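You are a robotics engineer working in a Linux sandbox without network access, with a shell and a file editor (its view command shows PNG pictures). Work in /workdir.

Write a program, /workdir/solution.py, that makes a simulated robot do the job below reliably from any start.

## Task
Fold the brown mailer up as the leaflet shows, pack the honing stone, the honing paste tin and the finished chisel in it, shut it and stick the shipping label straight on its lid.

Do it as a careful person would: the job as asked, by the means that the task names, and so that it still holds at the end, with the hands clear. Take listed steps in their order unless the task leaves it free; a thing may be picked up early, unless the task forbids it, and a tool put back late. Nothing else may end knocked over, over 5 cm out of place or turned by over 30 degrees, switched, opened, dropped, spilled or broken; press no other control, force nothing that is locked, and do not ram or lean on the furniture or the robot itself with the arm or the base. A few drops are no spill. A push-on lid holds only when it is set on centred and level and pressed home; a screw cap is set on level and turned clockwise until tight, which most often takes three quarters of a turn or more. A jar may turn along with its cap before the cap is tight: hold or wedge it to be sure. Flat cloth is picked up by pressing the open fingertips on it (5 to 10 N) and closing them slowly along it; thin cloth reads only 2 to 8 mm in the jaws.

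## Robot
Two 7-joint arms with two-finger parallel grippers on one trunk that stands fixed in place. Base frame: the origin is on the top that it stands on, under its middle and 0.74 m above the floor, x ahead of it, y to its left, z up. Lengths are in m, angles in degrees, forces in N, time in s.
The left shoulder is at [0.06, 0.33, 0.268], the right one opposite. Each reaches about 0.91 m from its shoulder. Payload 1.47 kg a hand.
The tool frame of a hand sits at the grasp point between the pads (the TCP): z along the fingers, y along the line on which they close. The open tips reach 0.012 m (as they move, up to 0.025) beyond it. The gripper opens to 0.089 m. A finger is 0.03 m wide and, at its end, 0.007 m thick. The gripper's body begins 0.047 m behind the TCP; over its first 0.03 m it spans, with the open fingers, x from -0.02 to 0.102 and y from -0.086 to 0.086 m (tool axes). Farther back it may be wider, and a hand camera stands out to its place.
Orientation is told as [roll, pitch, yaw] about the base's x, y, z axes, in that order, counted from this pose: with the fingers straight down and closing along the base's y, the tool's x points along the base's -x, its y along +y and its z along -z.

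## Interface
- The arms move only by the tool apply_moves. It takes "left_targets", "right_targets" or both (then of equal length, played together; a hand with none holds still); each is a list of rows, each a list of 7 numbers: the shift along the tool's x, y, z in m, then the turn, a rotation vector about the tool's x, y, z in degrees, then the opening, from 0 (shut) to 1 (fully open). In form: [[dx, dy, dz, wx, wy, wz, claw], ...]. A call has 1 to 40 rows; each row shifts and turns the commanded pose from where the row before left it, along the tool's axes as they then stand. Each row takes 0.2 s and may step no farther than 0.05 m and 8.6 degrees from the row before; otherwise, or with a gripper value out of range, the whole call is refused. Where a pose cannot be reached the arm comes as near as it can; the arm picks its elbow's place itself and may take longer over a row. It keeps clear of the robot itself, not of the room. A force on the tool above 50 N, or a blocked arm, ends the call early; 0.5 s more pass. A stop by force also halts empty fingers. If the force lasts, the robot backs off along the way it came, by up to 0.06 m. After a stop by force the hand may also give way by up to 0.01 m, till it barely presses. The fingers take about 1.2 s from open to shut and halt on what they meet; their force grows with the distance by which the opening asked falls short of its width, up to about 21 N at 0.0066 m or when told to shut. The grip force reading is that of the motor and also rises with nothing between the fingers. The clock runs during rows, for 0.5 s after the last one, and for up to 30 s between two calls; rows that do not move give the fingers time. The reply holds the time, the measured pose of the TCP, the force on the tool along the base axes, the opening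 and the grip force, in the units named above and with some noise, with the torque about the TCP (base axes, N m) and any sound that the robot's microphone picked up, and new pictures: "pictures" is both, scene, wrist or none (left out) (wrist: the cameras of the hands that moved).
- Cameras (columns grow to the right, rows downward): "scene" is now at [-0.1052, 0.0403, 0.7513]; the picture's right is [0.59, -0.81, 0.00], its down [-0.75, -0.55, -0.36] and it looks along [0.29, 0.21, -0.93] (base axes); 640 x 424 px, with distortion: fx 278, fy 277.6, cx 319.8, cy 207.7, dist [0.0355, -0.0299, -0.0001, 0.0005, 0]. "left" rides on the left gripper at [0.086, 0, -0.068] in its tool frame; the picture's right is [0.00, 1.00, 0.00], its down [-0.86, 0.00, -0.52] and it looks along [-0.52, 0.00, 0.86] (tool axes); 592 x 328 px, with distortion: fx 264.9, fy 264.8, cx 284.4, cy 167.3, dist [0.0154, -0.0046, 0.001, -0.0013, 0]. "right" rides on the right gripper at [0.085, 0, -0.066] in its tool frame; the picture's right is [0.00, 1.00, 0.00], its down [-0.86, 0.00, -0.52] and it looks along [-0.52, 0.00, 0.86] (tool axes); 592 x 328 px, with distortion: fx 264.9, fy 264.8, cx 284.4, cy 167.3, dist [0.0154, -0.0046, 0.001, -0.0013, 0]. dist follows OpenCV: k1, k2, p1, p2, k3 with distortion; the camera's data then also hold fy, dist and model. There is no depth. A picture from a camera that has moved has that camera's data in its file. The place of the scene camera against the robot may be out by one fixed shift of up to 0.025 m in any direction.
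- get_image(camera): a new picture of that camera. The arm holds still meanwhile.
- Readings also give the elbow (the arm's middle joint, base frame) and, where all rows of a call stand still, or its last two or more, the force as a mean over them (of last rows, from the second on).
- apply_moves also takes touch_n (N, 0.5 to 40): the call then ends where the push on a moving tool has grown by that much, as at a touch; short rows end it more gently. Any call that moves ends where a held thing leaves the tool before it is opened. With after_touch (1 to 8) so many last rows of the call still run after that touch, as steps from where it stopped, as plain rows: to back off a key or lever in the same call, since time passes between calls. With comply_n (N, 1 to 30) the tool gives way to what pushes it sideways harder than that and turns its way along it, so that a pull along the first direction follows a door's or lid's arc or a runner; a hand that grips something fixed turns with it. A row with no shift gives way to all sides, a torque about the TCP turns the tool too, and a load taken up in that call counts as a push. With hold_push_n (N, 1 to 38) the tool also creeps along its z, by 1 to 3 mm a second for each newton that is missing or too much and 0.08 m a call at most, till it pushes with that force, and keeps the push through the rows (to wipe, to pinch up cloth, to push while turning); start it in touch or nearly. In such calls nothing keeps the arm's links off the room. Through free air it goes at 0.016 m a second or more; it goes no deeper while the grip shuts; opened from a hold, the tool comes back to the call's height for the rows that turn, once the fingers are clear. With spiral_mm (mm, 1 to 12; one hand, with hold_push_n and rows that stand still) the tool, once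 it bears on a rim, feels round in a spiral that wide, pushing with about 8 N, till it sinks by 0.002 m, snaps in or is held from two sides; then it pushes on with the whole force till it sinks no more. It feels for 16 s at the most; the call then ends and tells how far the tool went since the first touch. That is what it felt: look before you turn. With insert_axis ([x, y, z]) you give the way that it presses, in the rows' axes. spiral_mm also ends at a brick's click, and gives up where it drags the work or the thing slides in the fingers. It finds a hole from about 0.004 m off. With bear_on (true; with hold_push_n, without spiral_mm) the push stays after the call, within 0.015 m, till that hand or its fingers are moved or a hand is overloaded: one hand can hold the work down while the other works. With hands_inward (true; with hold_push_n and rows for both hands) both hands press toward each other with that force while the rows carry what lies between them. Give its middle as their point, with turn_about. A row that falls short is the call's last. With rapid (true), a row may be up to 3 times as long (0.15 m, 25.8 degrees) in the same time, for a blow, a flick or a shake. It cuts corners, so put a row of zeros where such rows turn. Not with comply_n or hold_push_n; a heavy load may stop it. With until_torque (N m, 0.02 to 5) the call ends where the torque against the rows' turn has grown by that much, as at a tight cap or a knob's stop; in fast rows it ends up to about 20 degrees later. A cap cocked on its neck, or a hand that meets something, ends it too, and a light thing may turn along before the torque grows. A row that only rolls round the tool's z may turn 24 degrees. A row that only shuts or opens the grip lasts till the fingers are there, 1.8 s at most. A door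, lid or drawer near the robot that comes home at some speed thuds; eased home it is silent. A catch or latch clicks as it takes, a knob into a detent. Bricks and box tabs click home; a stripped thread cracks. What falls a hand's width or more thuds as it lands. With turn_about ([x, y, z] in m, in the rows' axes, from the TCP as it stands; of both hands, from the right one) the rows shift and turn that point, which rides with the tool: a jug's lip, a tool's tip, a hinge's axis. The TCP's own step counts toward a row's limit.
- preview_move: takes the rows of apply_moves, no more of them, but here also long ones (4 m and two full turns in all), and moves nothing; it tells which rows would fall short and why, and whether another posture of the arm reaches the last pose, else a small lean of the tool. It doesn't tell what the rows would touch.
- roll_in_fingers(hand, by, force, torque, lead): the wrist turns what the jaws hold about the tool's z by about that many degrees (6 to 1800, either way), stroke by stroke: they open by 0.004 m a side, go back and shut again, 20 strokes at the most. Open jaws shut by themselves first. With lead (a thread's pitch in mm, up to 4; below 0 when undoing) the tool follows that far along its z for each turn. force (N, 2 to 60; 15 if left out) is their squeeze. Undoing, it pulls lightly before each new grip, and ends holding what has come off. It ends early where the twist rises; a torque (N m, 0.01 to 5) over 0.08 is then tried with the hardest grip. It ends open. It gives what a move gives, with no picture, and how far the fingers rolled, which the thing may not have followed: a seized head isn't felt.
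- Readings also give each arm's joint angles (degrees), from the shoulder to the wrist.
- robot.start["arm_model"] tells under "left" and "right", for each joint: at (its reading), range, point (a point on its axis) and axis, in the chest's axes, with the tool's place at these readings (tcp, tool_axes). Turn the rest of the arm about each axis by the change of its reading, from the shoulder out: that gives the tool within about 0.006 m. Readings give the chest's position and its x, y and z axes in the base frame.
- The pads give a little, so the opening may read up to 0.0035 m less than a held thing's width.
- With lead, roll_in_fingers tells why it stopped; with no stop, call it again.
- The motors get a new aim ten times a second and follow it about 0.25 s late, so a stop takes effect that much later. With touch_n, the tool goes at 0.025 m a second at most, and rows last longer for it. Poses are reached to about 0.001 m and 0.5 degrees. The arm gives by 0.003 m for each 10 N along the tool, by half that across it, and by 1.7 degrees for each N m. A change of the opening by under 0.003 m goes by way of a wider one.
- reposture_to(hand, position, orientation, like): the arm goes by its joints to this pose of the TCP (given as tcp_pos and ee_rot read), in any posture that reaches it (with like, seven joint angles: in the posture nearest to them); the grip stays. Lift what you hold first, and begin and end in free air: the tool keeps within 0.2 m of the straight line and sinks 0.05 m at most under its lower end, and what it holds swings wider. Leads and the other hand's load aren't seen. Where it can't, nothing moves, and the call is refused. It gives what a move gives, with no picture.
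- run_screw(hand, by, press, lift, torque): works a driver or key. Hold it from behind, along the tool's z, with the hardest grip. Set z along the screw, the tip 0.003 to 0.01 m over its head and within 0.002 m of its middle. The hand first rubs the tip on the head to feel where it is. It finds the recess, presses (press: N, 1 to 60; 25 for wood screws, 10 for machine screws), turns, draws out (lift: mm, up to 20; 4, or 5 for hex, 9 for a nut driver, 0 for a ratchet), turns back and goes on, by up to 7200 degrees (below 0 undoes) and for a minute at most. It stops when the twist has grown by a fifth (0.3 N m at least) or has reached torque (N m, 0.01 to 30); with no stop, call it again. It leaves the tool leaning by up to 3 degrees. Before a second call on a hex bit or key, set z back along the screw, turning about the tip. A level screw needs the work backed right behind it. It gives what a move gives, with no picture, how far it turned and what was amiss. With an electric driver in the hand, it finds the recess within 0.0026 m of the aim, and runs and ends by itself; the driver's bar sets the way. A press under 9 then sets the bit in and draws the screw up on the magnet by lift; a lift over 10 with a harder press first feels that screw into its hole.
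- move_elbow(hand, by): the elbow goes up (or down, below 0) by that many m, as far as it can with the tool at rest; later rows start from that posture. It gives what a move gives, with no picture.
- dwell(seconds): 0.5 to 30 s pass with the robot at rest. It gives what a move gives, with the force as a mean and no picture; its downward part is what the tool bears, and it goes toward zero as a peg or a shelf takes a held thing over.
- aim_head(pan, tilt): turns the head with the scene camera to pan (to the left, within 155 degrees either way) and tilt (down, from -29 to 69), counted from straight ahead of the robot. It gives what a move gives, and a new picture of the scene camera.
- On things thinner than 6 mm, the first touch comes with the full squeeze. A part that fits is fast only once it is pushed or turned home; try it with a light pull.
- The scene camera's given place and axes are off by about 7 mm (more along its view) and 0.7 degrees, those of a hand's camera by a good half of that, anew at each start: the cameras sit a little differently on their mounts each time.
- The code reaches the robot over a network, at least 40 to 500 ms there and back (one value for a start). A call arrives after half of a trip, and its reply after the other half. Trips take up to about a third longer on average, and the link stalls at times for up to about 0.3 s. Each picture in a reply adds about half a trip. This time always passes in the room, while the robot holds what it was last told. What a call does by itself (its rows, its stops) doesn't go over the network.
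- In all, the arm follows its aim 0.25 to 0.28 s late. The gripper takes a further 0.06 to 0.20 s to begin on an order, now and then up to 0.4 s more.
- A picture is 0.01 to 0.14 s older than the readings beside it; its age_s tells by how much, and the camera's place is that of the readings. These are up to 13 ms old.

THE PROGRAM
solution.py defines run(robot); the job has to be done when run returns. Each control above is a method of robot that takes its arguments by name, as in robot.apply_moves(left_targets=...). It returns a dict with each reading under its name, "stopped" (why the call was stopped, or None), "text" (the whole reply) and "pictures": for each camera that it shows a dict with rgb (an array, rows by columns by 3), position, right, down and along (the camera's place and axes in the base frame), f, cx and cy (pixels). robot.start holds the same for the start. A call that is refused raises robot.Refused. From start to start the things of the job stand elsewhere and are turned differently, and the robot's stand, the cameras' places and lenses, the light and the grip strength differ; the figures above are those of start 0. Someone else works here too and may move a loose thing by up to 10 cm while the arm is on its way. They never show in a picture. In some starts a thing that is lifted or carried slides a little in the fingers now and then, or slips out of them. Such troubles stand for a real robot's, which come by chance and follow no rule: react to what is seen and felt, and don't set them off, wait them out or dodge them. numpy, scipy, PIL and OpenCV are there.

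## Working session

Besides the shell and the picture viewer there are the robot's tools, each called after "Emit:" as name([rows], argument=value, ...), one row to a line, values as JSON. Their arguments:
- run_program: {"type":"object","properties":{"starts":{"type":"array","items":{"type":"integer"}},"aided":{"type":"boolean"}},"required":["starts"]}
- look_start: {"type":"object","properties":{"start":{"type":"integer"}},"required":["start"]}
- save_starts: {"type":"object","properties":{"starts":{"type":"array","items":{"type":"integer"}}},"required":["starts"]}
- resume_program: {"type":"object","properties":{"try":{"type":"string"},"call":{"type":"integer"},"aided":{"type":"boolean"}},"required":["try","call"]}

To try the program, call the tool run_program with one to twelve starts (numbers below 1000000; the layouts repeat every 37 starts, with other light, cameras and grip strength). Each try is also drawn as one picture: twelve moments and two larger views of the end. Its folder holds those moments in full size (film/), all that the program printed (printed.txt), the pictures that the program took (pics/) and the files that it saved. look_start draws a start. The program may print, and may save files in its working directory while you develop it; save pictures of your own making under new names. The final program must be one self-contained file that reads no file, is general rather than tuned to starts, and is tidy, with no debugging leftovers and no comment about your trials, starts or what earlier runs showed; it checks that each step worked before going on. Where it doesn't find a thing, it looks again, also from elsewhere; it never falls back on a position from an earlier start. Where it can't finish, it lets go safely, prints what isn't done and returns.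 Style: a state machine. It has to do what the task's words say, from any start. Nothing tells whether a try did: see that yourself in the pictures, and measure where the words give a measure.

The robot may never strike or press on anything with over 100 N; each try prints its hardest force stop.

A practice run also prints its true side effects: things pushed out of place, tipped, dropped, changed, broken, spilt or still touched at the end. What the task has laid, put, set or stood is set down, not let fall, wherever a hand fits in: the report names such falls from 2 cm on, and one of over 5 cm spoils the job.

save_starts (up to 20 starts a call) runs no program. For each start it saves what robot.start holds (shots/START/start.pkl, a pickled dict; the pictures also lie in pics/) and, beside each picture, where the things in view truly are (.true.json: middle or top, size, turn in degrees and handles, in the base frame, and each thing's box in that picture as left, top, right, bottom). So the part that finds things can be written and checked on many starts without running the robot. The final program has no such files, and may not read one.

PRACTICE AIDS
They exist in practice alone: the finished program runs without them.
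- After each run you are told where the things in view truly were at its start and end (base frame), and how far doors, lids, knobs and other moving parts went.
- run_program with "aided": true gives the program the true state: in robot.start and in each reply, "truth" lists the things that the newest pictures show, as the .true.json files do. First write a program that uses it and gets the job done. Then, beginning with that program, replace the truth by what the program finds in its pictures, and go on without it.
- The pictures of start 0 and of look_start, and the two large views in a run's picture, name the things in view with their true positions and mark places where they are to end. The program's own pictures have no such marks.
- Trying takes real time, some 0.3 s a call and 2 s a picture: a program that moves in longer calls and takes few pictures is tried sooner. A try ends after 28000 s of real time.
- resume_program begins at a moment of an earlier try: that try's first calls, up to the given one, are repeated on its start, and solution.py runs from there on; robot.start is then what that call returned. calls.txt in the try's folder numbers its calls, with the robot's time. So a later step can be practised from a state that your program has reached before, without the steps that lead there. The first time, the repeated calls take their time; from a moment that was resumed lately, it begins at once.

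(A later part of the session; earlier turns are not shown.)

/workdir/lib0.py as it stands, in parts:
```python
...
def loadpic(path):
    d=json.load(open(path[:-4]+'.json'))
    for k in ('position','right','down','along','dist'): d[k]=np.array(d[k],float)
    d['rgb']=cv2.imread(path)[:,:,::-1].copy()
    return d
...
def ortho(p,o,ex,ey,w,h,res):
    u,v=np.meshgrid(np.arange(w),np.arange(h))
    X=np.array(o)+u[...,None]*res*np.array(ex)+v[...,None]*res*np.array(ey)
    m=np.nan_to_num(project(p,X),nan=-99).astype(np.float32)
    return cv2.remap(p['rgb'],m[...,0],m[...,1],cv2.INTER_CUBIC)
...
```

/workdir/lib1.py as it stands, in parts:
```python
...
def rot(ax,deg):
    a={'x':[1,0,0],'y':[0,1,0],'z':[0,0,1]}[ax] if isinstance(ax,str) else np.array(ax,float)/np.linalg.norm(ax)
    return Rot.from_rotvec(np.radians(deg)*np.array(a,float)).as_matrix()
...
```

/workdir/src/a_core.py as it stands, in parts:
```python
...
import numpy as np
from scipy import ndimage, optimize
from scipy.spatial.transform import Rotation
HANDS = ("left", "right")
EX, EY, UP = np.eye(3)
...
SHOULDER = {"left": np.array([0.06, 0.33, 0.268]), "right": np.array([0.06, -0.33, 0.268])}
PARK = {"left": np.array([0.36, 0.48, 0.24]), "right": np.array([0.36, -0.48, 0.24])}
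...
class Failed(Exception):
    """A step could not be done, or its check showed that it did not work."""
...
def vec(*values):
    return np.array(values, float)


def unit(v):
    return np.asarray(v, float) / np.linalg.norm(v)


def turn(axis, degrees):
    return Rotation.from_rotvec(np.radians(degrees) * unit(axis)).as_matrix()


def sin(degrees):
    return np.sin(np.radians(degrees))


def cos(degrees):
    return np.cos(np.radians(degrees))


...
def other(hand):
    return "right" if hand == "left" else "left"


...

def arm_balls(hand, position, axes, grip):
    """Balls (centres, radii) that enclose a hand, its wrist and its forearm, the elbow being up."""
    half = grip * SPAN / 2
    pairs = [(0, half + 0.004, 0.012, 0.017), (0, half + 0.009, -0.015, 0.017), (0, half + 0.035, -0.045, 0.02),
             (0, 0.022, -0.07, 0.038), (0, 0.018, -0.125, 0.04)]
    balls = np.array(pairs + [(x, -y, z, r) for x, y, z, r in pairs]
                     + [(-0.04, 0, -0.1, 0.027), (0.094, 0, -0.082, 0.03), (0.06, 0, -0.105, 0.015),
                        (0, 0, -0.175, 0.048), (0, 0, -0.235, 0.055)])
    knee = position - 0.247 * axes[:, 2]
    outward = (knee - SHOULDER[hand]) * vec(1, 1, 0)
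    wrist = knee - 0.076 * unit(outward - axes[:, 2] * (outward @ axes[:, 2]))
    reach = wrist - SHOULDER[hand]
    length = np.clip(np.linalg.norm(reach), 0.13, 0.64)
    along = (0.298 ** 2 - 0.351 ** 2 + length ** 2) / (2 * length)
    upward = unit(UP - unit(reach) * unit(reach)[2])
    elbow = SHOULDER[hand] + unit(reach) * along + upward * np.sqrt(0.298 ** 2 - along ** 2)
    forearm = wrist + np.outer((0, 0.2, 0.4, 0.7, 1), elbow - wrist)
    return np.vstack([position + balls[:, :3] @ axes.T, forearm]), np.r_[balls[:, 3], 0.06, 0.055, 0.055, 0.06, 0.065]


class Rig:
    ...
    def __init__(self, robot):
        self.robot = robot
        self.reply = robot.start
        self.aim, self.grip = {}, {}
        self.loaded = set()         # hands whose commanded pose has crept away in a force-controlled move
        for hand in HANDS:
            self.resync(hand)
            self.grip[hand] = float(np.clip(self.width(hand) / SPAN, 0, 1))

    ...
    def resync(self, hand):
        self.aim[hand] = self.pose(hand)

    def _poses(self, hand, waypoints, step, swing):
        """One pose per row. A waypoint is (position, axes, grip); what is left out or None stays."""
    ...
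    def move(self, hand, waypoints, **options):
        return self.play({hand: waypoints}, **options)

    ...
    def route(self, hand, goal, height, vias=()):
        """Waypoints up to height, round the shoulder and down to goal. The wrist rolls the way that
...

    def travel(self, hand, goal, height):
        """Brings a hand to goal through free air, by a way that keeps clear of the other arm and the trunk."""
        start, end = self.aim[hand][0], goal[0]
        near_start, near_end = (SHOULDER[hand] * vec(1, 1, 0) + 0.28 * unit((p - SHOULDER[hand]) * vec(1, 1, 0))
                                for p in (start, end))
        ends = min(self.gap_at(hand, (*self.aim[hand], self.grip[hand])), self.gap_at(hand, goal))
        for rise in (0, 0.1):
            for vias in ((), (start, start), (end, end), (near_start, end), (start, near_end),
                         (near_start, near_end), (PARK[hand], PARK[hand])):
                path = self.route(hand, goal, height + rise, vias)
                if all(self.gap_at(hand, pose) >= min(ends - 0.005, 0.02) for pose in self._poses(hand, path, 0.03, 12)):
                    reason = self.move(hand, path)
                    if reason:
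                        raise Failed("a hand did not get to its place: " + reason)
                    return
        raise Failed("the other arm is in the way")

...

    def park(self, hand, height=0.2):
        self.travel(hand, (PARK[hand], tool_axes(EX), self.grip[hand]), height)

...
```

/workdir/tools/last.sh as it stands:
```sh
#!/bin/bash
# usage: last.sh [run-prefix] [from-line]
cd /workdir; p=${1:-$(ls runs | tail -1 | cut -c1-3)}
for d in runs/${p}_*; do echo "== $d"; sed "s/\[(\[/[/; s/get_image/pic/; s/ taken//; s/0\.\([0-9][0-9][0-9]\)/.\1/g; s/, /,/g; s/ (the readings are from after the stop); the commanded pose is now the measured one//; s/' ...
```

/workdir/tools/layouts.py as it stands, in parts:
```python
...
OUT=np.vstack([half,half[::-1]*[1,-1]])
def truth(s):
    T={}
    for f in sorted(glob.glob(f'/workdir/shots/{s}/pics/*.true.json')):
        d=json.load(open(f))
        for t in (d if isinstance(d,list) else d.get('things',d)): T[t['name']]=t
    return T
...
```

```bash
cd /workdir; tools/last.sh 024 | grep -v "^#[1-5] " | sed 's/ r\[[^]]*\] F=\(\[[^]]*\]\) w=0.0/ H\1/'
```

```text
== runs/024_start11
#6 14s l[324.2 169.5 25.3] F=[-0.2,-0.7,0.9] w=48.7 H[-1.0,-9.5,21.5] [.216,.134,.002],91.0,0)] row 5 (left hand): touch
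tip [ .0699 .0009 -.0011]
#7 16s push:252 l[316.3 168.7 25.7] F=[10.3,1.7,1.4] w=48.3 H[-3.2,-7.7,20.3] [.215,.134,.002],91.0,0)] 
tip [ .0617 0. -.0008]
#8 19s push:252 l[298.7 168.4 59.9] F=[10.0,0.1,-1.9] w=47.2 H[-7.1,-5.2,19.9] {front: 1.0}[.213,.136,.002],91.0,0)] 
tip [ .0438 -.0003 .0332]
#9 0s pic {front: 1.0}[.213,.136,.002],91.0,0)]
#10 20s l[326.6 169. 55.1] F=[-0.3,0.3,0.5] w=48.6 H[-5.5,-4.1,20.9] {front: 1.0}[.213,.136,.002],91.0,0)] 
#11 22s l[344.4 171. 32.5] F=[-0.1,0.0,-0.1] w=28.8 H[-4.9,-4.0,22.1] {front: 1.0}[.213,.136,.002],91.0,0)] 
#12 0s pic {front: 1.0}[.213,.136,.002],91.0,0)]
== runs/024_start17
#6 15s l[282.8 115.5 25.2] F=[0.4,-0.4,1.3] w=49.0 H[-1.8,-7.3,20.6] [.175,.079,.002],90.0,0)] row 5 (left hand): touch
tip [ .0691 .0035 -.001 ]
#7 17s push:252 l[274.8 114.7 27.4] F=[11.3,4.2,1.2] w=47.7 H[-4.9,-8.1,21.5] [.174,.079,.002],90.0,0)] 
tip [.0604 .0025 .001 ]
#8 20s push:252 l[256.9 114.2 61.1] F=[16.8,1.8,-2.0] w=46.5 H[-15.3,-4.5,18.6] [.171,.082,.002],90.0,0)] 
tip [.0432 .002 .0343]
#9 0s pic [.171,.082,.002],90.0,0)]
#10 21s l[281.4 114.6 55.2] F=[0.4,0.1,1.1] w=48.5 H[-4.1,-1.7,19.4] [.172,.082,.002],90.0,0)] 
#11 22s l[303.7 111.5 33.3] F=[-0.5,-0.1,1.1] w=28.8 H[-5.3,-4.5,21.5] [.172,.082,.002],90.0,0)] 
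#12 0s pic [.172,.082,.002],90.0,0)]
== runs/024_start35
#6 22s l[393. 83. 24.3] F=[-0.9,0.7,0.6] w=0.1 H[-2.6,-6.7,21.4] [.251,.041,.002],93.0,0)] row 5 (left hand): touch
tip [ .0683 .004 -.0015]
#7 25s push:252 l[384.4 83.1 26.6] F=[13.0,1.8,0.1] w=0.1 H[-4.3,-4.6,20.3] {front: 1.5}[.247,.041,.002],93.0,0)] 
tip [.0601 .004 .0008]
#8 27s push:252 l[370.3 82.4 62.7] F=[10.5,1.8,1.7] w=0.1 H[-4.2,-3.5,20.0] {front: 35.2}[.245,.042,.002],93.0,0)] 
tip [.0477 .0034 .0369]
#9 0s pic {front: 35.7}[.245,.042,.002],93.0,0)]
#10 28s l[393.4 83.5 55.5] F=[0.3,-0.6,0.2] w=0.1 H[-4.7,-3.3,20.7] {front: 12.3}[.245,.042,.002],93.0,0)] 
#11 32s l[376. 81.1 32.6] F=[0.0,0.3,0.5] w=28.9 H[-4.9,-3.8,19.4] {front: 12.3}[.245,.042,.002],93.0,0)] 
#12 0s pic {front: 12.3}[.245,.042,.002],93.0,0)]
#13 34s l[365.2 80.4 31.4] F=[-0.2,0.4,-0.2] w=28.9 H[-5.0,-3.3,19.8] {front: 12.3}[.245,.042,.002],93.0,0)] 
#14 35s l[362.2 80.7 45. ] F=[2.8,-0.2,-0.5] w=29.0 H[-5.3,-2.4,19.9] {front: 16.5}[.245,.042,.002],93.0,0)] 
#15 36s l[351.9 80.3 58. ] F=[6.1,-0.4,-0.4] w=29.9 H[-5.2,-4.0,20.4] {front: 33.7}[.245,.042,.002],93.0,0)] 
#16 37s l[323.8 78.4 56.4] F=[4.6,1.3,-0.9] w=29.5 H[-4.2,-3.5,19.6] {front: 58.3}[.245,.042,.002],93.0,0)] 
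#17 0s pic {front: 58.3}[.245,.042,.002],93.0,0)]
#18 39s l[331.4 78.9 50.6] F=[0.6,0.0,-2.4] w=18.1 H[-4.5,-3.1,19.7] {front: 54.8}[.245,.042,.002],93.0,0)] 
#19 40s set_grip:191 l[330.1 78.8 52. ] F=[-2.7,1.4,2.3] w=2.7 H[-3.8,-3.5,19.5] {front: 63.7}[.245,.042,.002],93.0,0)] 
#20 42s l[331.8 78.9 52.1] F=[-0.8,0.2,3.2] w=3.4 H[1.2,-0.2,0.2] {front: 64.2}[.248,.042,.002],93.0,0)] 
#21 47s travel:235<park:247 l[331.8 78.9 52.1] F=[-0.6,0.1,3.4] w=3.4 H[-0.3,-0.1,-0.5] {front: 64.3}[.248,.042,.002],93.0,0)] 
#22 48s l[313.1 77.5 57.6] F=[-0.7,0.0,8.3] w=2.7 {front: 84.3}[.248,.041,.002],93.0,0)] 
#23 50s l[392.3 77.4 57.1] F=[-2.8,-0.8,5.7] w=2.7 {front: 84.3}[.327,.041,.002],93.0,0)] 
#24 0s pic {front: 84.3}[.328,.041,.002],93.0,0)]
#25 53s l[375. 76.5 55.6] F=[0.2,-0.5,2.6] w=2.7 T=[0.07,0.17,0.06] q=[ 17 3 22 150 -36 20 -15] {front: 104.8}[0.33,.041,.002],93.0,0)] 
#26 0s pic {front: 104.8}[0.33,.041,.002],93.0,0)]
#27 56s l[414.8 80.3 50. ] F=[-0.2,0.0,3.7] w=2.7 T=[-0.08,0.17,0.01] q=[ 6 30 25 110 4 68 -59] {front: 59.5}[.327,.043,.002],93.0,0)] 
#28 58s set_grip:191 l[415.3 79.3 48.8] F=[0.3,0.2,-0.1] w=44.2 T=[0.03,0.01,0.01] q=[ 6 30 25 111 4 67 -59] {front: 53.7}[.327,.043,.002],93.0,0)] 
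#29 0s pic {front: 53.7}[.327,.043,.002],93.0,0)]
#30 60s set_grip:191 l[415. 79. 50.4] F=[-1.8,0.0,3.4] w=2.8 T=[0.01,0.19,0.01] q=[ 6 30 25 110 4 68 -59] {front: 59.5}[.327,.043,.002],93.0,0)] 
#31 63s l[362.9 76.1 51.2] F=[-0.5,0.9,6.1] w=2.8 T=[0.13,0.06,0.08] q=[ 23 3 19 151 -76 21 27] {front: 118.1}[0.33,.043,.002],93.0,0)] 
#32 0s pic {front: 118.2}[0.33,.043,.002],93.0,0)]
#33 66s l[403.8 79.3 55.3] F=[-1.6,0.8,4.6] w=2.8 T=[-0.3,0.19,0.0] q=[ 9 19 24 124 3 52 -56] {front: 72.5}[.327,.044,.002],93.0,0)] 
#34 68s set_grip:191 l[403.9 79.7 55.3] F=[0.0,0.1,0.9] w=43.9 T=[0.0,-0.02,-0.01] q=[ 9 19 24 124 3 52 -56] {front: 62.0}[.327,.044,.002],93.0,0)] 
#35 0s pic {front: 62.0}[.327,.044,.002],93.0,0)]
#36 70s set_grip:191 l[404.2 78.7 57.6] F=[-0.9,-0.4,5.5] w=2.9 T=[0.01,0.16,0.03] q=[ 9 19 24 124 3 53 -57] {front: 72.0}[.326,.043,.002],93.0,0)] 
#37 74s l[355.9 74.7 47.6] F=[-0.6,-0.4,7.4] w=3.2 T=[0.13,-0.09,0.2] q=[ 29 4 20 152 -94 30 50] {front: 128.6}[.333,.043,.002],94.0,0)] 
#38 0s pic {front: 128.5}[.333,.043,.002],94.0,0)]
#39 77s l[396.2 76.7 60. ] F=[1.7,-0.4,6.8] w=3.2 T=[0.42,0.07,-0.18] q=[ 12 12 23 134 0 41 -52] {front: 82.9}[.329,.043,.002],93.0,0)] 
#40 79s set_grip:191 l[396.2 76.8 59.9] F=[1.1,-0.2,0.0] w=43.9 T=[-0.05,0.02,-0.02] q=[ 12 12 23 134 0 41 -52] {front: 69.1}[.328,.043,.002],93.0,0)] 
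#41 0s pic {front: 69.1}[.328,.043,.002],93.0,0)]
#42 81s set_grip:191 l[396.4 76. 61.6] F=[-0.2,-1.6,3.9] w=2.4 T=[0.07,0.17,-0.04] q=[ 12 12 23 133 0 41 -52] {front: 82.4}[.329,.043,.002],93.0,0)] 
#43 84s l[349.8 74.1 41.7] F=[-0.2,-0.1,10.9] w=3.1 T=[0.27,-0.11,0.36] q=[ 35 7 22 154 -102 44 64] {front: 138.5,+front ear: -4.2,-front ear: -4.2}[.336,.044,.002],94.0,0)] 
#44 0s pic {front: 138.6,+front ear: -4.7,-front ear: -4.7}[.336,.044,.002],94.0,0)]
#45 88s l[388.4 76.1 61.9] F=[0.2,1.7,10.7] w=2.9 T=[0.16,-0.01,0.09] q=[ 17 6 21 143 -9 29 -41] {front: 93.6,+front ear: -1.1,-front ear: -1.1}[.332,.044,.002],93.0,0)] 
#46 90s set_grip:191 l[388. 76.2 61.9] F=[-0.5,0.5,0.2] w=43.8 T=[0.01,0.0,-0.04] q=[ 17 6 21 142 -9 30 -42] {front: 75.8,+front ear: -1.1,-front ear: -1.1}[0.33,.044,.002],93.0,0)] 
#47 0s pic {front: 75.8,+front ear: -1.1,-front ear: -1.1}[0.33,.044,.002],93.0,0)]
#48 92s set_grip:191 l[388.1 76.2 62.2] F=[-0.7,-0.1,-0.6] w=2.8 T=[0.0,0.05,0.05] q=[ 17 6 21 142 -8 30 -42] {front: 93.1,+front ear: -1.1,-front ear: -1.1}[.332,.045,.002],93.0,0)] 
#49 93s set_grip:191 l[388.1 76.2 62.2] F=[-0.4,-0.6,-0.7] w=43.8 T=[0.01,-0.01,-0.02] q=[ 17 6 21 142 -8 30 -42] {front: 75.8,+front ear: -1.1,-front ear: -1.1}[0.33,.045,.002],93.0,0)] 
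#50 95s l[385.5 77.6 155.1] F=[-0.2,-0.4,-0.5] w=43.8 T=[-0.01,0.01,0.0] q=[ 17 -7 22 138 1 47 -49] {front: 75.8,+front ear: -1.1,-front ear: -1.1}[0.33,.045,.002],93.0,0)] 
#51 0s pic {front: 75.8,+front ear: -1.1,-front ear: -1.1}[0.33,.045,.002],93.0,0)]
146.34673070907593
== runs/024_start9
#6 22s l[380.8 23.8 24.7] F=[-0.3,-0.4,0.5] w=0.1 H[-2.4,-8.3,20.9] [.234,.011,.002],81.0,0)] row 5 (left hand): touch
tip [ .0656 -.0097 -.0011]
#7 24s push:252 l[374.2 25.6 25.6] F=[9.2,-0.6,0.1] w=0.1 H[-4.8,-6.6,22.5] [.231,.012,.002],81.0,0)] 
tip [ .0593 -.0081 -.0002]
#8 27s push:252 l[353.3 27.8 59.4] F=[-0.4,0.1,-0.1] w=0.1 H[-5.0,-5.0,20.8] {front: 4.0}[.231,.013,.002],81.0,0)] 
tip [ .0402 -.0061 .0336]
#9 0s pic {front: 4.0}[.231,.013,.002],81.0,0)]
#10 28s l[383.8 24.8 57.1] F=[-0.3,-0.6,0.4] w=0.1 H[-4.9,-6.3,21.7] {front: 4.0}[.231,.013,.002],81.0,0)] 
#11 31s l[365.9 25.2 30.7] F=[0.2,1.2,2.1] w=28.8 H[-4.7,-5.3,21.6] {front: 4.0}[.231,.013,.002],81.0,0)] 
#12 0s pic {front: 4.0}[.231,.013,.002],81.0,0)]
```

```bash
cd /workdir
cat > /tmp/edge.py <<'EOF'
import sys; sys.path.insert(0,'/workdir'); sys.path.insert(0,'/workdir/tools')
from lib1 import *
from layouts import truth,OUT
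for s in range(37):
    p=loadpic(f'shots/{s}/pics/000_scene.png');res=.004
    im=ortho(p,(0.62,0.6,0),(0,-1,0),(-1,0,0),300,120,res).astype(float)
    g=im[...,1]-im[...,0]-0.0*im[...,2]
    m=(g>0.14*im[...,1])&(im[...,1]>=im[...,2]-8)&(im[...,1]>25)
    cnt=m.sum(1);k=np.argmax(cnt>12)
    T=truth(s);b=T['brown mailer'];R=rot('z',b['yaw']-90)[:2,:2]
    O=OUT@R.T+b['centre'][:2]
    l=T.get('shipping label')
    print(s,'edge %.3f'%(0.62-k*res+0.012),'c',b['centre'][:2],b['yaw']-90,'blank max x %.3f'%O[:,0].max(),'label',l and l['centre'][:2],[T[n]['centre'][:2] for n in('honing stone','honing paste tin','finished chisel') if n in T])
EOF
python3 /tmp/edge.py | sed 's/, /,/g; s/0\././g'
```

```text
0 edge .340 c [.282,.136] 19.0 blank max x .444 label [.156,.494] [[.139,-.143],[.318,-.183],[.225,-.176]]
1 edge .432 c [.235,.093] 25.0 blank max x .406 label None [[.304,-.29],[.372,-.135],[.166,-.137]]
2 edge .184 c [.287,.176] -19.0 blank max x .449 label None [[.407,-.16],[.166,-.189],[.121,-.09]]
3 edge .372 c [.298,.2] 5.0 blank max x .431 label [.198,.573] [[.33,-.101],[.323,-.171],[.429,-.107]]
4 edge .448 c [.258,.138] -19.0 blank max x .420 label [.161,.479] [[.129,-.186],[.324,-.103],[.316,-.329]]
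5 edge .632 c [.226,-.161] 2.0 blank max x .389 label [.131,.128] [[.206,-.632],[.342,-.624],[.246,-.446]]
6 edge .632 c [.213,-.167] -5.0 blank max x .346 label [.213,.191] [[.105,-.613],[.304,-.721],[.177,-.487]]
7 edge .632 c [.294,.174] -13.0 blank max x .445 label None [[.323,-.214],[.111,-.108],[.354,-.066]]
8 edge .344 c [.231,.17] 28.0 blank max x .406 label None [[.13,-.204],[.28,-.258],[.196,-.118]]
9 edge .464 c [.234,.011] -9.0 blank max x .376 label [.306,.5] [[.199,-.34],[.371,-.348],[.317,-.191]]
10 edge .632 c [.243,.021] 26.0 blank max x .415 label [.312,.383] [[.327,-.312],[.403,-.329]]
11 edge .380 c [.216,.133] 1.0 blank max x .342 label [.014,.495] [[.268,-.192],[.23,-.328],[.059,-.226]]
12 edge .316 c [.27,.108] 1.0 blank max x .396 label [.258,.521] [[.118,-.136],[.273,-.35],[.355,-.15]]
13 edge .464 c [.254,-.261] -37.0 blank max x .442 label [.182,.086] [[.215,-.671],[.344,-.461],[.208,-.536]]
14 edge .632 c [.263,-.183] 4.0 blank max x .395 label [.035,.137] [[.176,-.418],[.203,-.529],[.326,-.555]]
15 edge .416 c [.237,.201] -16.0 blank max x .393 label [.034,.541] [[.031,-.202],[.273,-.227],[.193,-.101]]
16 edge .632 c [.249,-.149] -4.0 blank max x .381 label [.115,.171] [[.156,-.584],[.318,-.548],[.296,-.443]]
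17 edge .268 c [.175,.077] .0 blank max x .299 label [.253,.489] [[.254,-.266],[.24,-.409],[.207,-.193]]
18 edge .344 c [.225,.058] -19.0 blank max x .387 label [.029,.513] [[.287,-.202],[.282,-.325],[.093,-.174]]
19 edge .632 c [.282,-.25] -3.0 blank max x .412 label [.21,.183] [[.137,-.692],[.302,-.718],[.215,-.505]]
20 edge .352 c [.268,-.003] -4.0 blank max x .400 label [.268,.491] [[.172,-.372],[.327,-.415],[.038,-.178]]
21 edge .632 c [.244,-.3] -7.0 blank max x .382 label [.166,.148] [[.119,-.72],[.283,-.717],[.016,-.49]]
22 edge .296 c [.233,.156] -17.0 blank max x .391 label [.077,.533] [[.136,-.147],[.241,-.151],[.225,-.288]]
23 edge .632 c [.291,-.206] 14.0 blank max x .443 label [.18,.163] [[.375,-.532],[.386,-.686],[.182,-.573]]
24 edge .424 c [.269,-.115] -3.0 blank max x .399 label [.156,.147] [[.231,-.566],[.366,-.405]]
25 edge .356 c [.23,-.133] 1.0 blank max x .374 label [.235,.24] [[.045,-.576],[.308,-.552],[.257,-.409]]
26 edge .632 c [.213,.115] 8.0 blank max x .353 label [.15,.555] [[.262,-.186],[.274,-.064],[.03,-.206]]
27 edge .632 c [.238,.027] -3.0 blank max x .415 label [.319,.382] [[.307,-.355],[.345,-.457],[.214,-.214]]
28 edge .268 c [.231,.133] -13.0 blank max x .382 label [.285,.556] [[.227,-.298],[.231,-.175],[.117,-.179]]
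29 edge .632 c [.263,-.106] -29.0 blank max x .439 label [.283,.229] [[.317,-.618],[.12,-.542],[.255,-.443]]
30 edge .436 c [.206,.042] 18.0 blank max x .366 label [.249,.4] [[.236,-.288],[.373,-.147],[.238,-.395]]
31 edge .396 c [.281,.079] 12.0 blank max x .430 label [.219,.551] [[.296,-.331],[.348,-.229],[.187,-.223]]
32 edge .208 c [.201,-.188] -1.0 blank max x .345 label [.109,.138] [[.267,-.618],[.163,-.519],[.086,-.628]]
33 edge .456 c [.321,.116] .0 blank max x .446 label [.162,.565] [[.418,-.334],[.411,-.218],[.256,-.209]]
34 edge .472 c [.226,.204] 3.0 blank max x .403 label None [[.162,-.24],[.344,-.244],[.163,-.151]]
35 edge .412 c [.25,.04] 3.0 blank max x .380 label [.285,.388] [[.122,-.199],[.177,-.296],[.231,-.425]]
36 edge .444 c [.25,.219] 8.0 blank max x .390 label [.079,.496] [[.126,-.239],[.272,-.244],[.223,-.117]]
```

```bash
cd /workdir; cat > /tmp/edge.py <<'EOF'
import sys; sys.path.insert(0,'/workdir'); sys.path.insert(0,'/workdir/tools')
from lib1 import *
from layouts import truth,OUT
from scipy import ndimage
o=[]
for s in range(37):
    p=loadpic(f'shots/{s}/pics/000_scene.png');res=.003
    im=ortho(p,(0.62,0.75,0),(0,-1,0),(-1,0,0),500,110,res).astype(float)
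    g=im[...,0]-im[...,2]+0.5*im[...,0]
    rid=g-np.maximum(np.roll(g,6,0),np.roll(g,-6,0))
    pr=np.sort(rid,1)[:,-200:-50].mean(1);pr[:7]=0;pr[-7:]=0;k=pr.argmax()
    T=truth(s);b=T['brown mailer']
    o.append('%d:%.3f(%d) c=%.3f'%(s,0.62-k*res+0.007,pr[k],b['centre'][0]))
print('  '.join(o))
EOF
python3 /tmp/edge.py
```

```text
0:0.405(104) c=0.282  1:0.432(98) c=0.235  2:0.480(90) c=0.287  3:0.489(100) c=0.298  4:0.426(76) c=0.258  5:0.399(89) c=0.226  6:0.372(59) c=0.213  7:0.480(102) c=0.294  8:0.354(82) c=0.231  9:0.474(84) c=0.234  10:0.489(100) c=0.243  11:0.387(102) c=0.216  12:0.435(110) c=0.270  13:0.480(103) c=0.254  14:0.381(79) c=0.263  15:0.372(86) c=0.237  16:0.435(97) c=0.249  17:0.354(88) c=0.175  18:0.399(97) c=0.225  19:0.351(64) c=0.282  20:0.411(91) c=0.268  21:0.387(72) c=0.244  22:0.381(64) c=0.233  23:0.489(97) c=0.291  24:0.432(90) c=0.269  25:0.375(98) c=0.230  26:0.321(33) c=0.213  27:0.432(81) c=0.238  28:0.369(75) c=0.231  29:0.423(91) c=0.263  30:0.441(59) c=0.206  31:0.429(86) c=0.281  32:0.351(101) c=0.201  33:0.471(95) c=0.321  34:0.432(87) c=0.226  35:0.408(87) c=0.250  36:0.420(102) c=0.250
```

```bash
cd /workdir
cat > src/b_mailer.py <<'EOF'


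# ---------------------------------------------------------------- the mailer

CARD = 0.003
FRONT, BACK, LID, TUCK = 0.0615, -0.0617, -0.125, -0.243        # creases of the flat blank, along its x
EAR, SIDE, TOP, INNER, WING = 0.1049, 0.1083, 0.1713, 0.1781, 0.097     # and along its y
WALL = 0.063
SIDE_REACH = 0.239
SIDES = (1, -1)


def blank_panels():
    """name: (parent, a point of the crease, the way from it to the free edge, outline), as the blank lies flat.
    Its x runs from the middle of the base to the front wall, its y to the left."""
    def mirrored(half):
        return half + [(x, -y) for x, y in half[::-1]]

    def both_ends(half):
        return half + [(-x, y) for x, y in half[::-1]]

    panels = {"base": (None, None, None, mirrored([(61.5, 108.3), (-61.7, 108.3)])),
              "front": ("base", FRONT * EX, EX, mirrored([(61.5, 104.9), (124.5, 104.9)])),
              "back": ("base", BACK * EX, -EX, mirrored([(-61.7, 104.9), (-125, 104.9)])),
              "lid": ("back", LID * EX, -EX, mirrored([(-125, 97), (-243, 97)])),
              "tuck": ("lid", TUCK * EX, -EX, mirrored([(-243, 92), (-288, 92), (-300, 80)]))}
    ear = [(65, 104.9), (65, 162), (105, 162), (121, 145), (121, 104.9)]
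    for side in SIDES:
        for name, parent, crease, outline in (
                ("front ear", "front", EAR, ear), ("back ear", "back", EAR, [(-x, y) for x, y in ear]),
                ("outer", "base", SIDE, both_ends([(63, 108.3), (63, 171.3)])),
                ("top", ("outer", side), TOP, both_ends([(60, 171.3), (60, 178.1)])),
                ("inner", ("top", side), INNER, both_ends([(58, 178.1), (55, 239)])),
                ("wing", "lid", WING, [(-125, 97), (-140, 125), (-178, 151), (-222, 151), (-243, 97)])):
            panels[name, side] = (parent, side * crease * EY, side * EY, [(x, side * y) for x, y in outline])
    return {name: (*panel[:3], np.array(panel[3]) / 1000) for name, panel in panels.items()}


PANELS = blank_panels()


class Mailer:
    """Where the mailer stands and how far each crease is folded, in degrees."""

    def __init__(self, centre, facing, folds=None):
        self.centre, self.facing = vec(centre[0], centre[1], 0), facing
        self.x, self.y = vec(cos(facing), sin(facing), 0), vec(-sin(facing), cos(facing), 0)
        self.folds = {name: 0.0 for name in PANELS if name != "base"} | (folds or {})

    def folded(self, folds):
        return Mailer(self.centre, self.facing, self.folds | folds)

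    def moved(self, centre, facing):
        return Mailer(centre, facing, self.folds)

    def at(self, x, y, z=0.0):
        return self.centre + x * self.x + y * self.y + z * UP

    def local(self, points):
        return (points - self.centre) @ np.stack([self.x, self.y, UP], 1)

    def frame(self, name):
        """Rotation and shift that take a panel from the flat blank, whose mid-plane is z = 0, to its place."""
        parent, crease, outward, _ = PANELS[name]
        if parent is None:
            return np.stack([self.x, self.y, UP], 1), self.centre + CARD / 2 * UP
        rotation, shift = self.frame(parent)
        fold = turn(np.cross(outward, UP), self.folds[name])
        return rotation @ fold, shift + rotation @ (crease - fold @ crease)

    def on(self, name, x, y, inward=0.0):
        rotation, shift = self.frame(name)
        return rotation @ vec(x, y, inward) + shift

    def points(self, spacing=0.02):
        """Points all over the card."""
        found = []
        for name, (*_, outline) in PANELS.items():
            rotation, shift = self.frame(name)
            found.append(spread(outline, spacing) @ rotation[:, :2].T + shift)
        return np.vstack(found)


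def spread(outline, spacing):
    """Points along a convex outline and within it."""
    rim = np.vstack([np.linspace(a, b, int(np.linalg.norm(b - a) / spacing) + 2)[:-1]
                     for a, b in zip(outline, np.roll(outline, -1, 0))])
    middle = outline.mean(0)
    rings = int(np.ptp(outline, axis=0).min() / 2 / spacing) + 1
    return np.vstack([middle + (rim - middle) * part / rings for part in range(1, rings + 1)] + [middle])


def arc(outward, degrees, radius, behind=0.0):
    """From a level crease to a point of its flap, which lay toward outward and is folded up by degrees;
    behind is the distance from the flap's mid-plane toward its outer face."""
    return (radius * cos(degrees) + behind * sin(degrees)) * outward + (radius * sin(degrees) - behind * cos(degrees)) * UP
EOF
python3 - <<'EOF'
import re
s=open('/workdir/src/a_core.py').read()
old=s[s.index('    def travel(self'):s.index('    def park(self')]
new='''    def travel(self, hand, goal, height=0.0):
        """Brings a hand to goal through free air, at that height at least, and clear of the other arm
        and of what stands about."""
        start, end = self.aim[hand][0], goal[0]
        near_start, near_end = (SHOULDER[hand] * vec(1, 1, 0) + 0.28 * unit((p - SHOULDER[hand]) * vec(1, 1, 0))
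                                for p in (start, end))
        needed = np.minimum(np.minimum(self.gaps(hand, (*self.aim[hand], self.grip[hand])), self.gaps(hand, goal)) - 0.006,
                            0.015)
        for vias in ((), (start, start), (end, end), (near_start, end), (start, near_end),
                     (near_start, near_end), (PARK[hand], PARK[hand])):
            for level in np.arange(max(height, min(start[2], end[2])), 0.42, 0.04):
                path = self.route(hand, goal, level, vias)
                if all((self.gaps(hand, pose) >= needed).all() for pose in self._poses(hand, path, 0.02, 10)):
                    reason = self.move(hand, path)
                    if reason:
                        raise Failed("a hand did not get to its place: " + reason)
                    return
        raise Failed("no free way was found for the " + hand + " hand")

    def gaps(self, hand, pose):
        """How far that hand would be from the other arm, and from what stands about."""
        own, own_radii = arm_balls(hand, *pose)
        centres, radii = arm_balls(other(hand), *self.aim[other(hand)], self.grip[other(hand)])
        return vec((np.linalg.norm(own[:, None] - centres, axis=2) - own_radii[:, None] - radii).min(),
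                   (self.obstacles.query(own)[0] - own_radii).min())

    def keep_off(self, *point_sets):
        self.obstacles = spatial.cKDTree(np.vstack([TRUNK, *point_sets]))

'''
s=s.replace(old,new)
s=s.replace("from scipy import ndimage, optimize","from scipy import ndimage, optimize, spatial")
s=s.replace("        for hand in HANDS:\n            self.resync(hand)\n            self.grip","        self.keep_off()\n        for hand in HANDS:\n            self.resync(hand)\n            self.grip")
s=s.replace("def arm_balls(",'''def column(x, y, radius, top):
    return np.array([(x + radius * cos(a), y + radius * sin(a), z)
                     for a in range(0, 360, 30) for z in np.arange(0, top, 0.025)])


TRUNK = np.vstack([column(-0.014, 0, 0.055, 0.6), column(0.06, 0.33, 0.065, 0.34), column(0.06, -0.33, 0.065, 0.34)])


def arm_balls(''',1)
open('/workdir/src/a_core.py','w').write(s)
EOF
cat >> dev.py <<'EOF'
TNAME={'front':'front wall','back':'back wall','lid':'lid','tuck':'tuck flap'}
for _s,_n in((1,'right'),(-1,'left')):
    for _k,_v in(('front ear','front ear'),('back ear','back ear'),('outer','outer wall'),('top','wall top'),('inner','inner wall'),('wing','lid wing')): TNAME[_k,_s]=_n+' '+_v
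def true_mailer(things,old=None):
    T={t['name'].replace('brown mailer ',''):t for t in things}
    b=T.get('brown mailer')
    folds=dict(old.folds) if old else {}
    for k,v in TNAME.items():
        if v in T: folds[k]=T[v]['now']
    if b is None and old is None: return None
    x0=[*b['centre'][:2],b['yaw']-90] if b else [*old.centre[:2],old.facing]
    def res(p):
        m=Mailer(p[:2],p[2],folds);o=[(p[0]-x0[0])*(1 if b else .01),(p[1]-x0[1])*(1 if b else .01),(p[2]-x0[2])*(.001 if b else 1e-5)]
        for k,v in TNAME.items():
            if v in T:
                R,sh=m.frame(PANELS[k][0]);out=R@PANELS[k][2];d=vec(*T[v]['pivot'])-(R@PANELS[k][1]+sh)
                if PANELS[k][0]=='base' or k[0] in('top','inner'): o+=list(d[:2])
                else: ax=np.cross(out,R[:,2]);o+=list((d-ax*(d@ax))[:2]*0.5)
        return o
    p=optimize.least_squares(res,x0,x_scale=[.001,.001,.3]).x
    return Mailer(p[:2],p[2],folds)
EOF
python3 - <<'EOF'
import json,glob
n=set()
for f in glob.glob('/workdir/shots/*/pics/*.true.json'):
    for t in json.load(open(f))['things']:
        if 'mailer' in t['name']: n.add((t['name'],str(t.get('shut_open'))))
print(sorted(n))
EOF
```

```text
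[('brown mailer', 'None'), ('brown mailer back wall', '[90.0, 0.0]'), ('brown mailer front wall', '[90.0, 0.0]'), ('brown mailer inside', 'None'), ('brown mailer left back ear', '[90.0, 0.0]'), ('brown mailer left front ear', '[90.0, 0.0]'), ('brown mailer left inner wall', '[90.0, 0.0]'), ('brown mailer left lid wing', '[90.0, 0.0]'), ('brown mailer left outer wall', '[90.0, 0.0]'), ('brown mailer left wall top', '[90.0, 0.0]'), ('brown mailer right back ear', '[90.0, 0.0]'), ('brown mailer right front ear', '[90.0, 0.0]'), ('brown mailer right inner wall', '[90.0, 0.0]'), ('brown mailer right lid wing', '[90.0, 0.0]'), ('brown mailer right outer wall', '[90.0, 0.0]'), ('brown mailer right wall top', '[90.0, 0.0]')]
```

```bash
cd /workdir; python3 - <<'EOF'
import json,glob
n={}
for f in glob.glob('/workdir/runs/*/pics/*.true.json')+glob.glob('/workdir/shots/*/pics/*.true.json'):
    for t in json.load(open(f))['things']:
        if 'lid' in t['name'] or 'tuck' in t['name'] or 'flap' in t['name']: n[t['name']]=t
for k,v in n.items(): print(v)
EOF
grep -h "tuck" runs/*/printed.txt | head -2 | cut -c1-300; cat runs/024_start35/calls.txt | head -5
```

```text
{'name': 'brown mailer left lid wing', 'centre': [0.116, -0.094, 0.002], 'handles': [[0.114, -0.12, 0.002]], 'moves': 'turns', 'axis': [-0.91, -0.42, 0.0], 'pivot': [0.109, -0.071, 0.002], 'now': 0.0, 'shut_open': [90.0, 0.0]}
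{'name': 'brown mailer right lid wing', 'centre': [0.14, 0.334, 0.002], 'handles': [[0.133, 0.359, 0.002]], 'moves': 'turns', 'axis': [0.97, -0.23, 0.0], 'pivot': [0.138, 0.31, 0.002], 'now': 0.0, 'shut_open': [90.0, 0.0]}
1 5.5 s apply_moves
2 14.2 s apply_moves
3 17.5 s apply_moves
4 19.0 s apply_moves
5 20.8 s apply_moves
```

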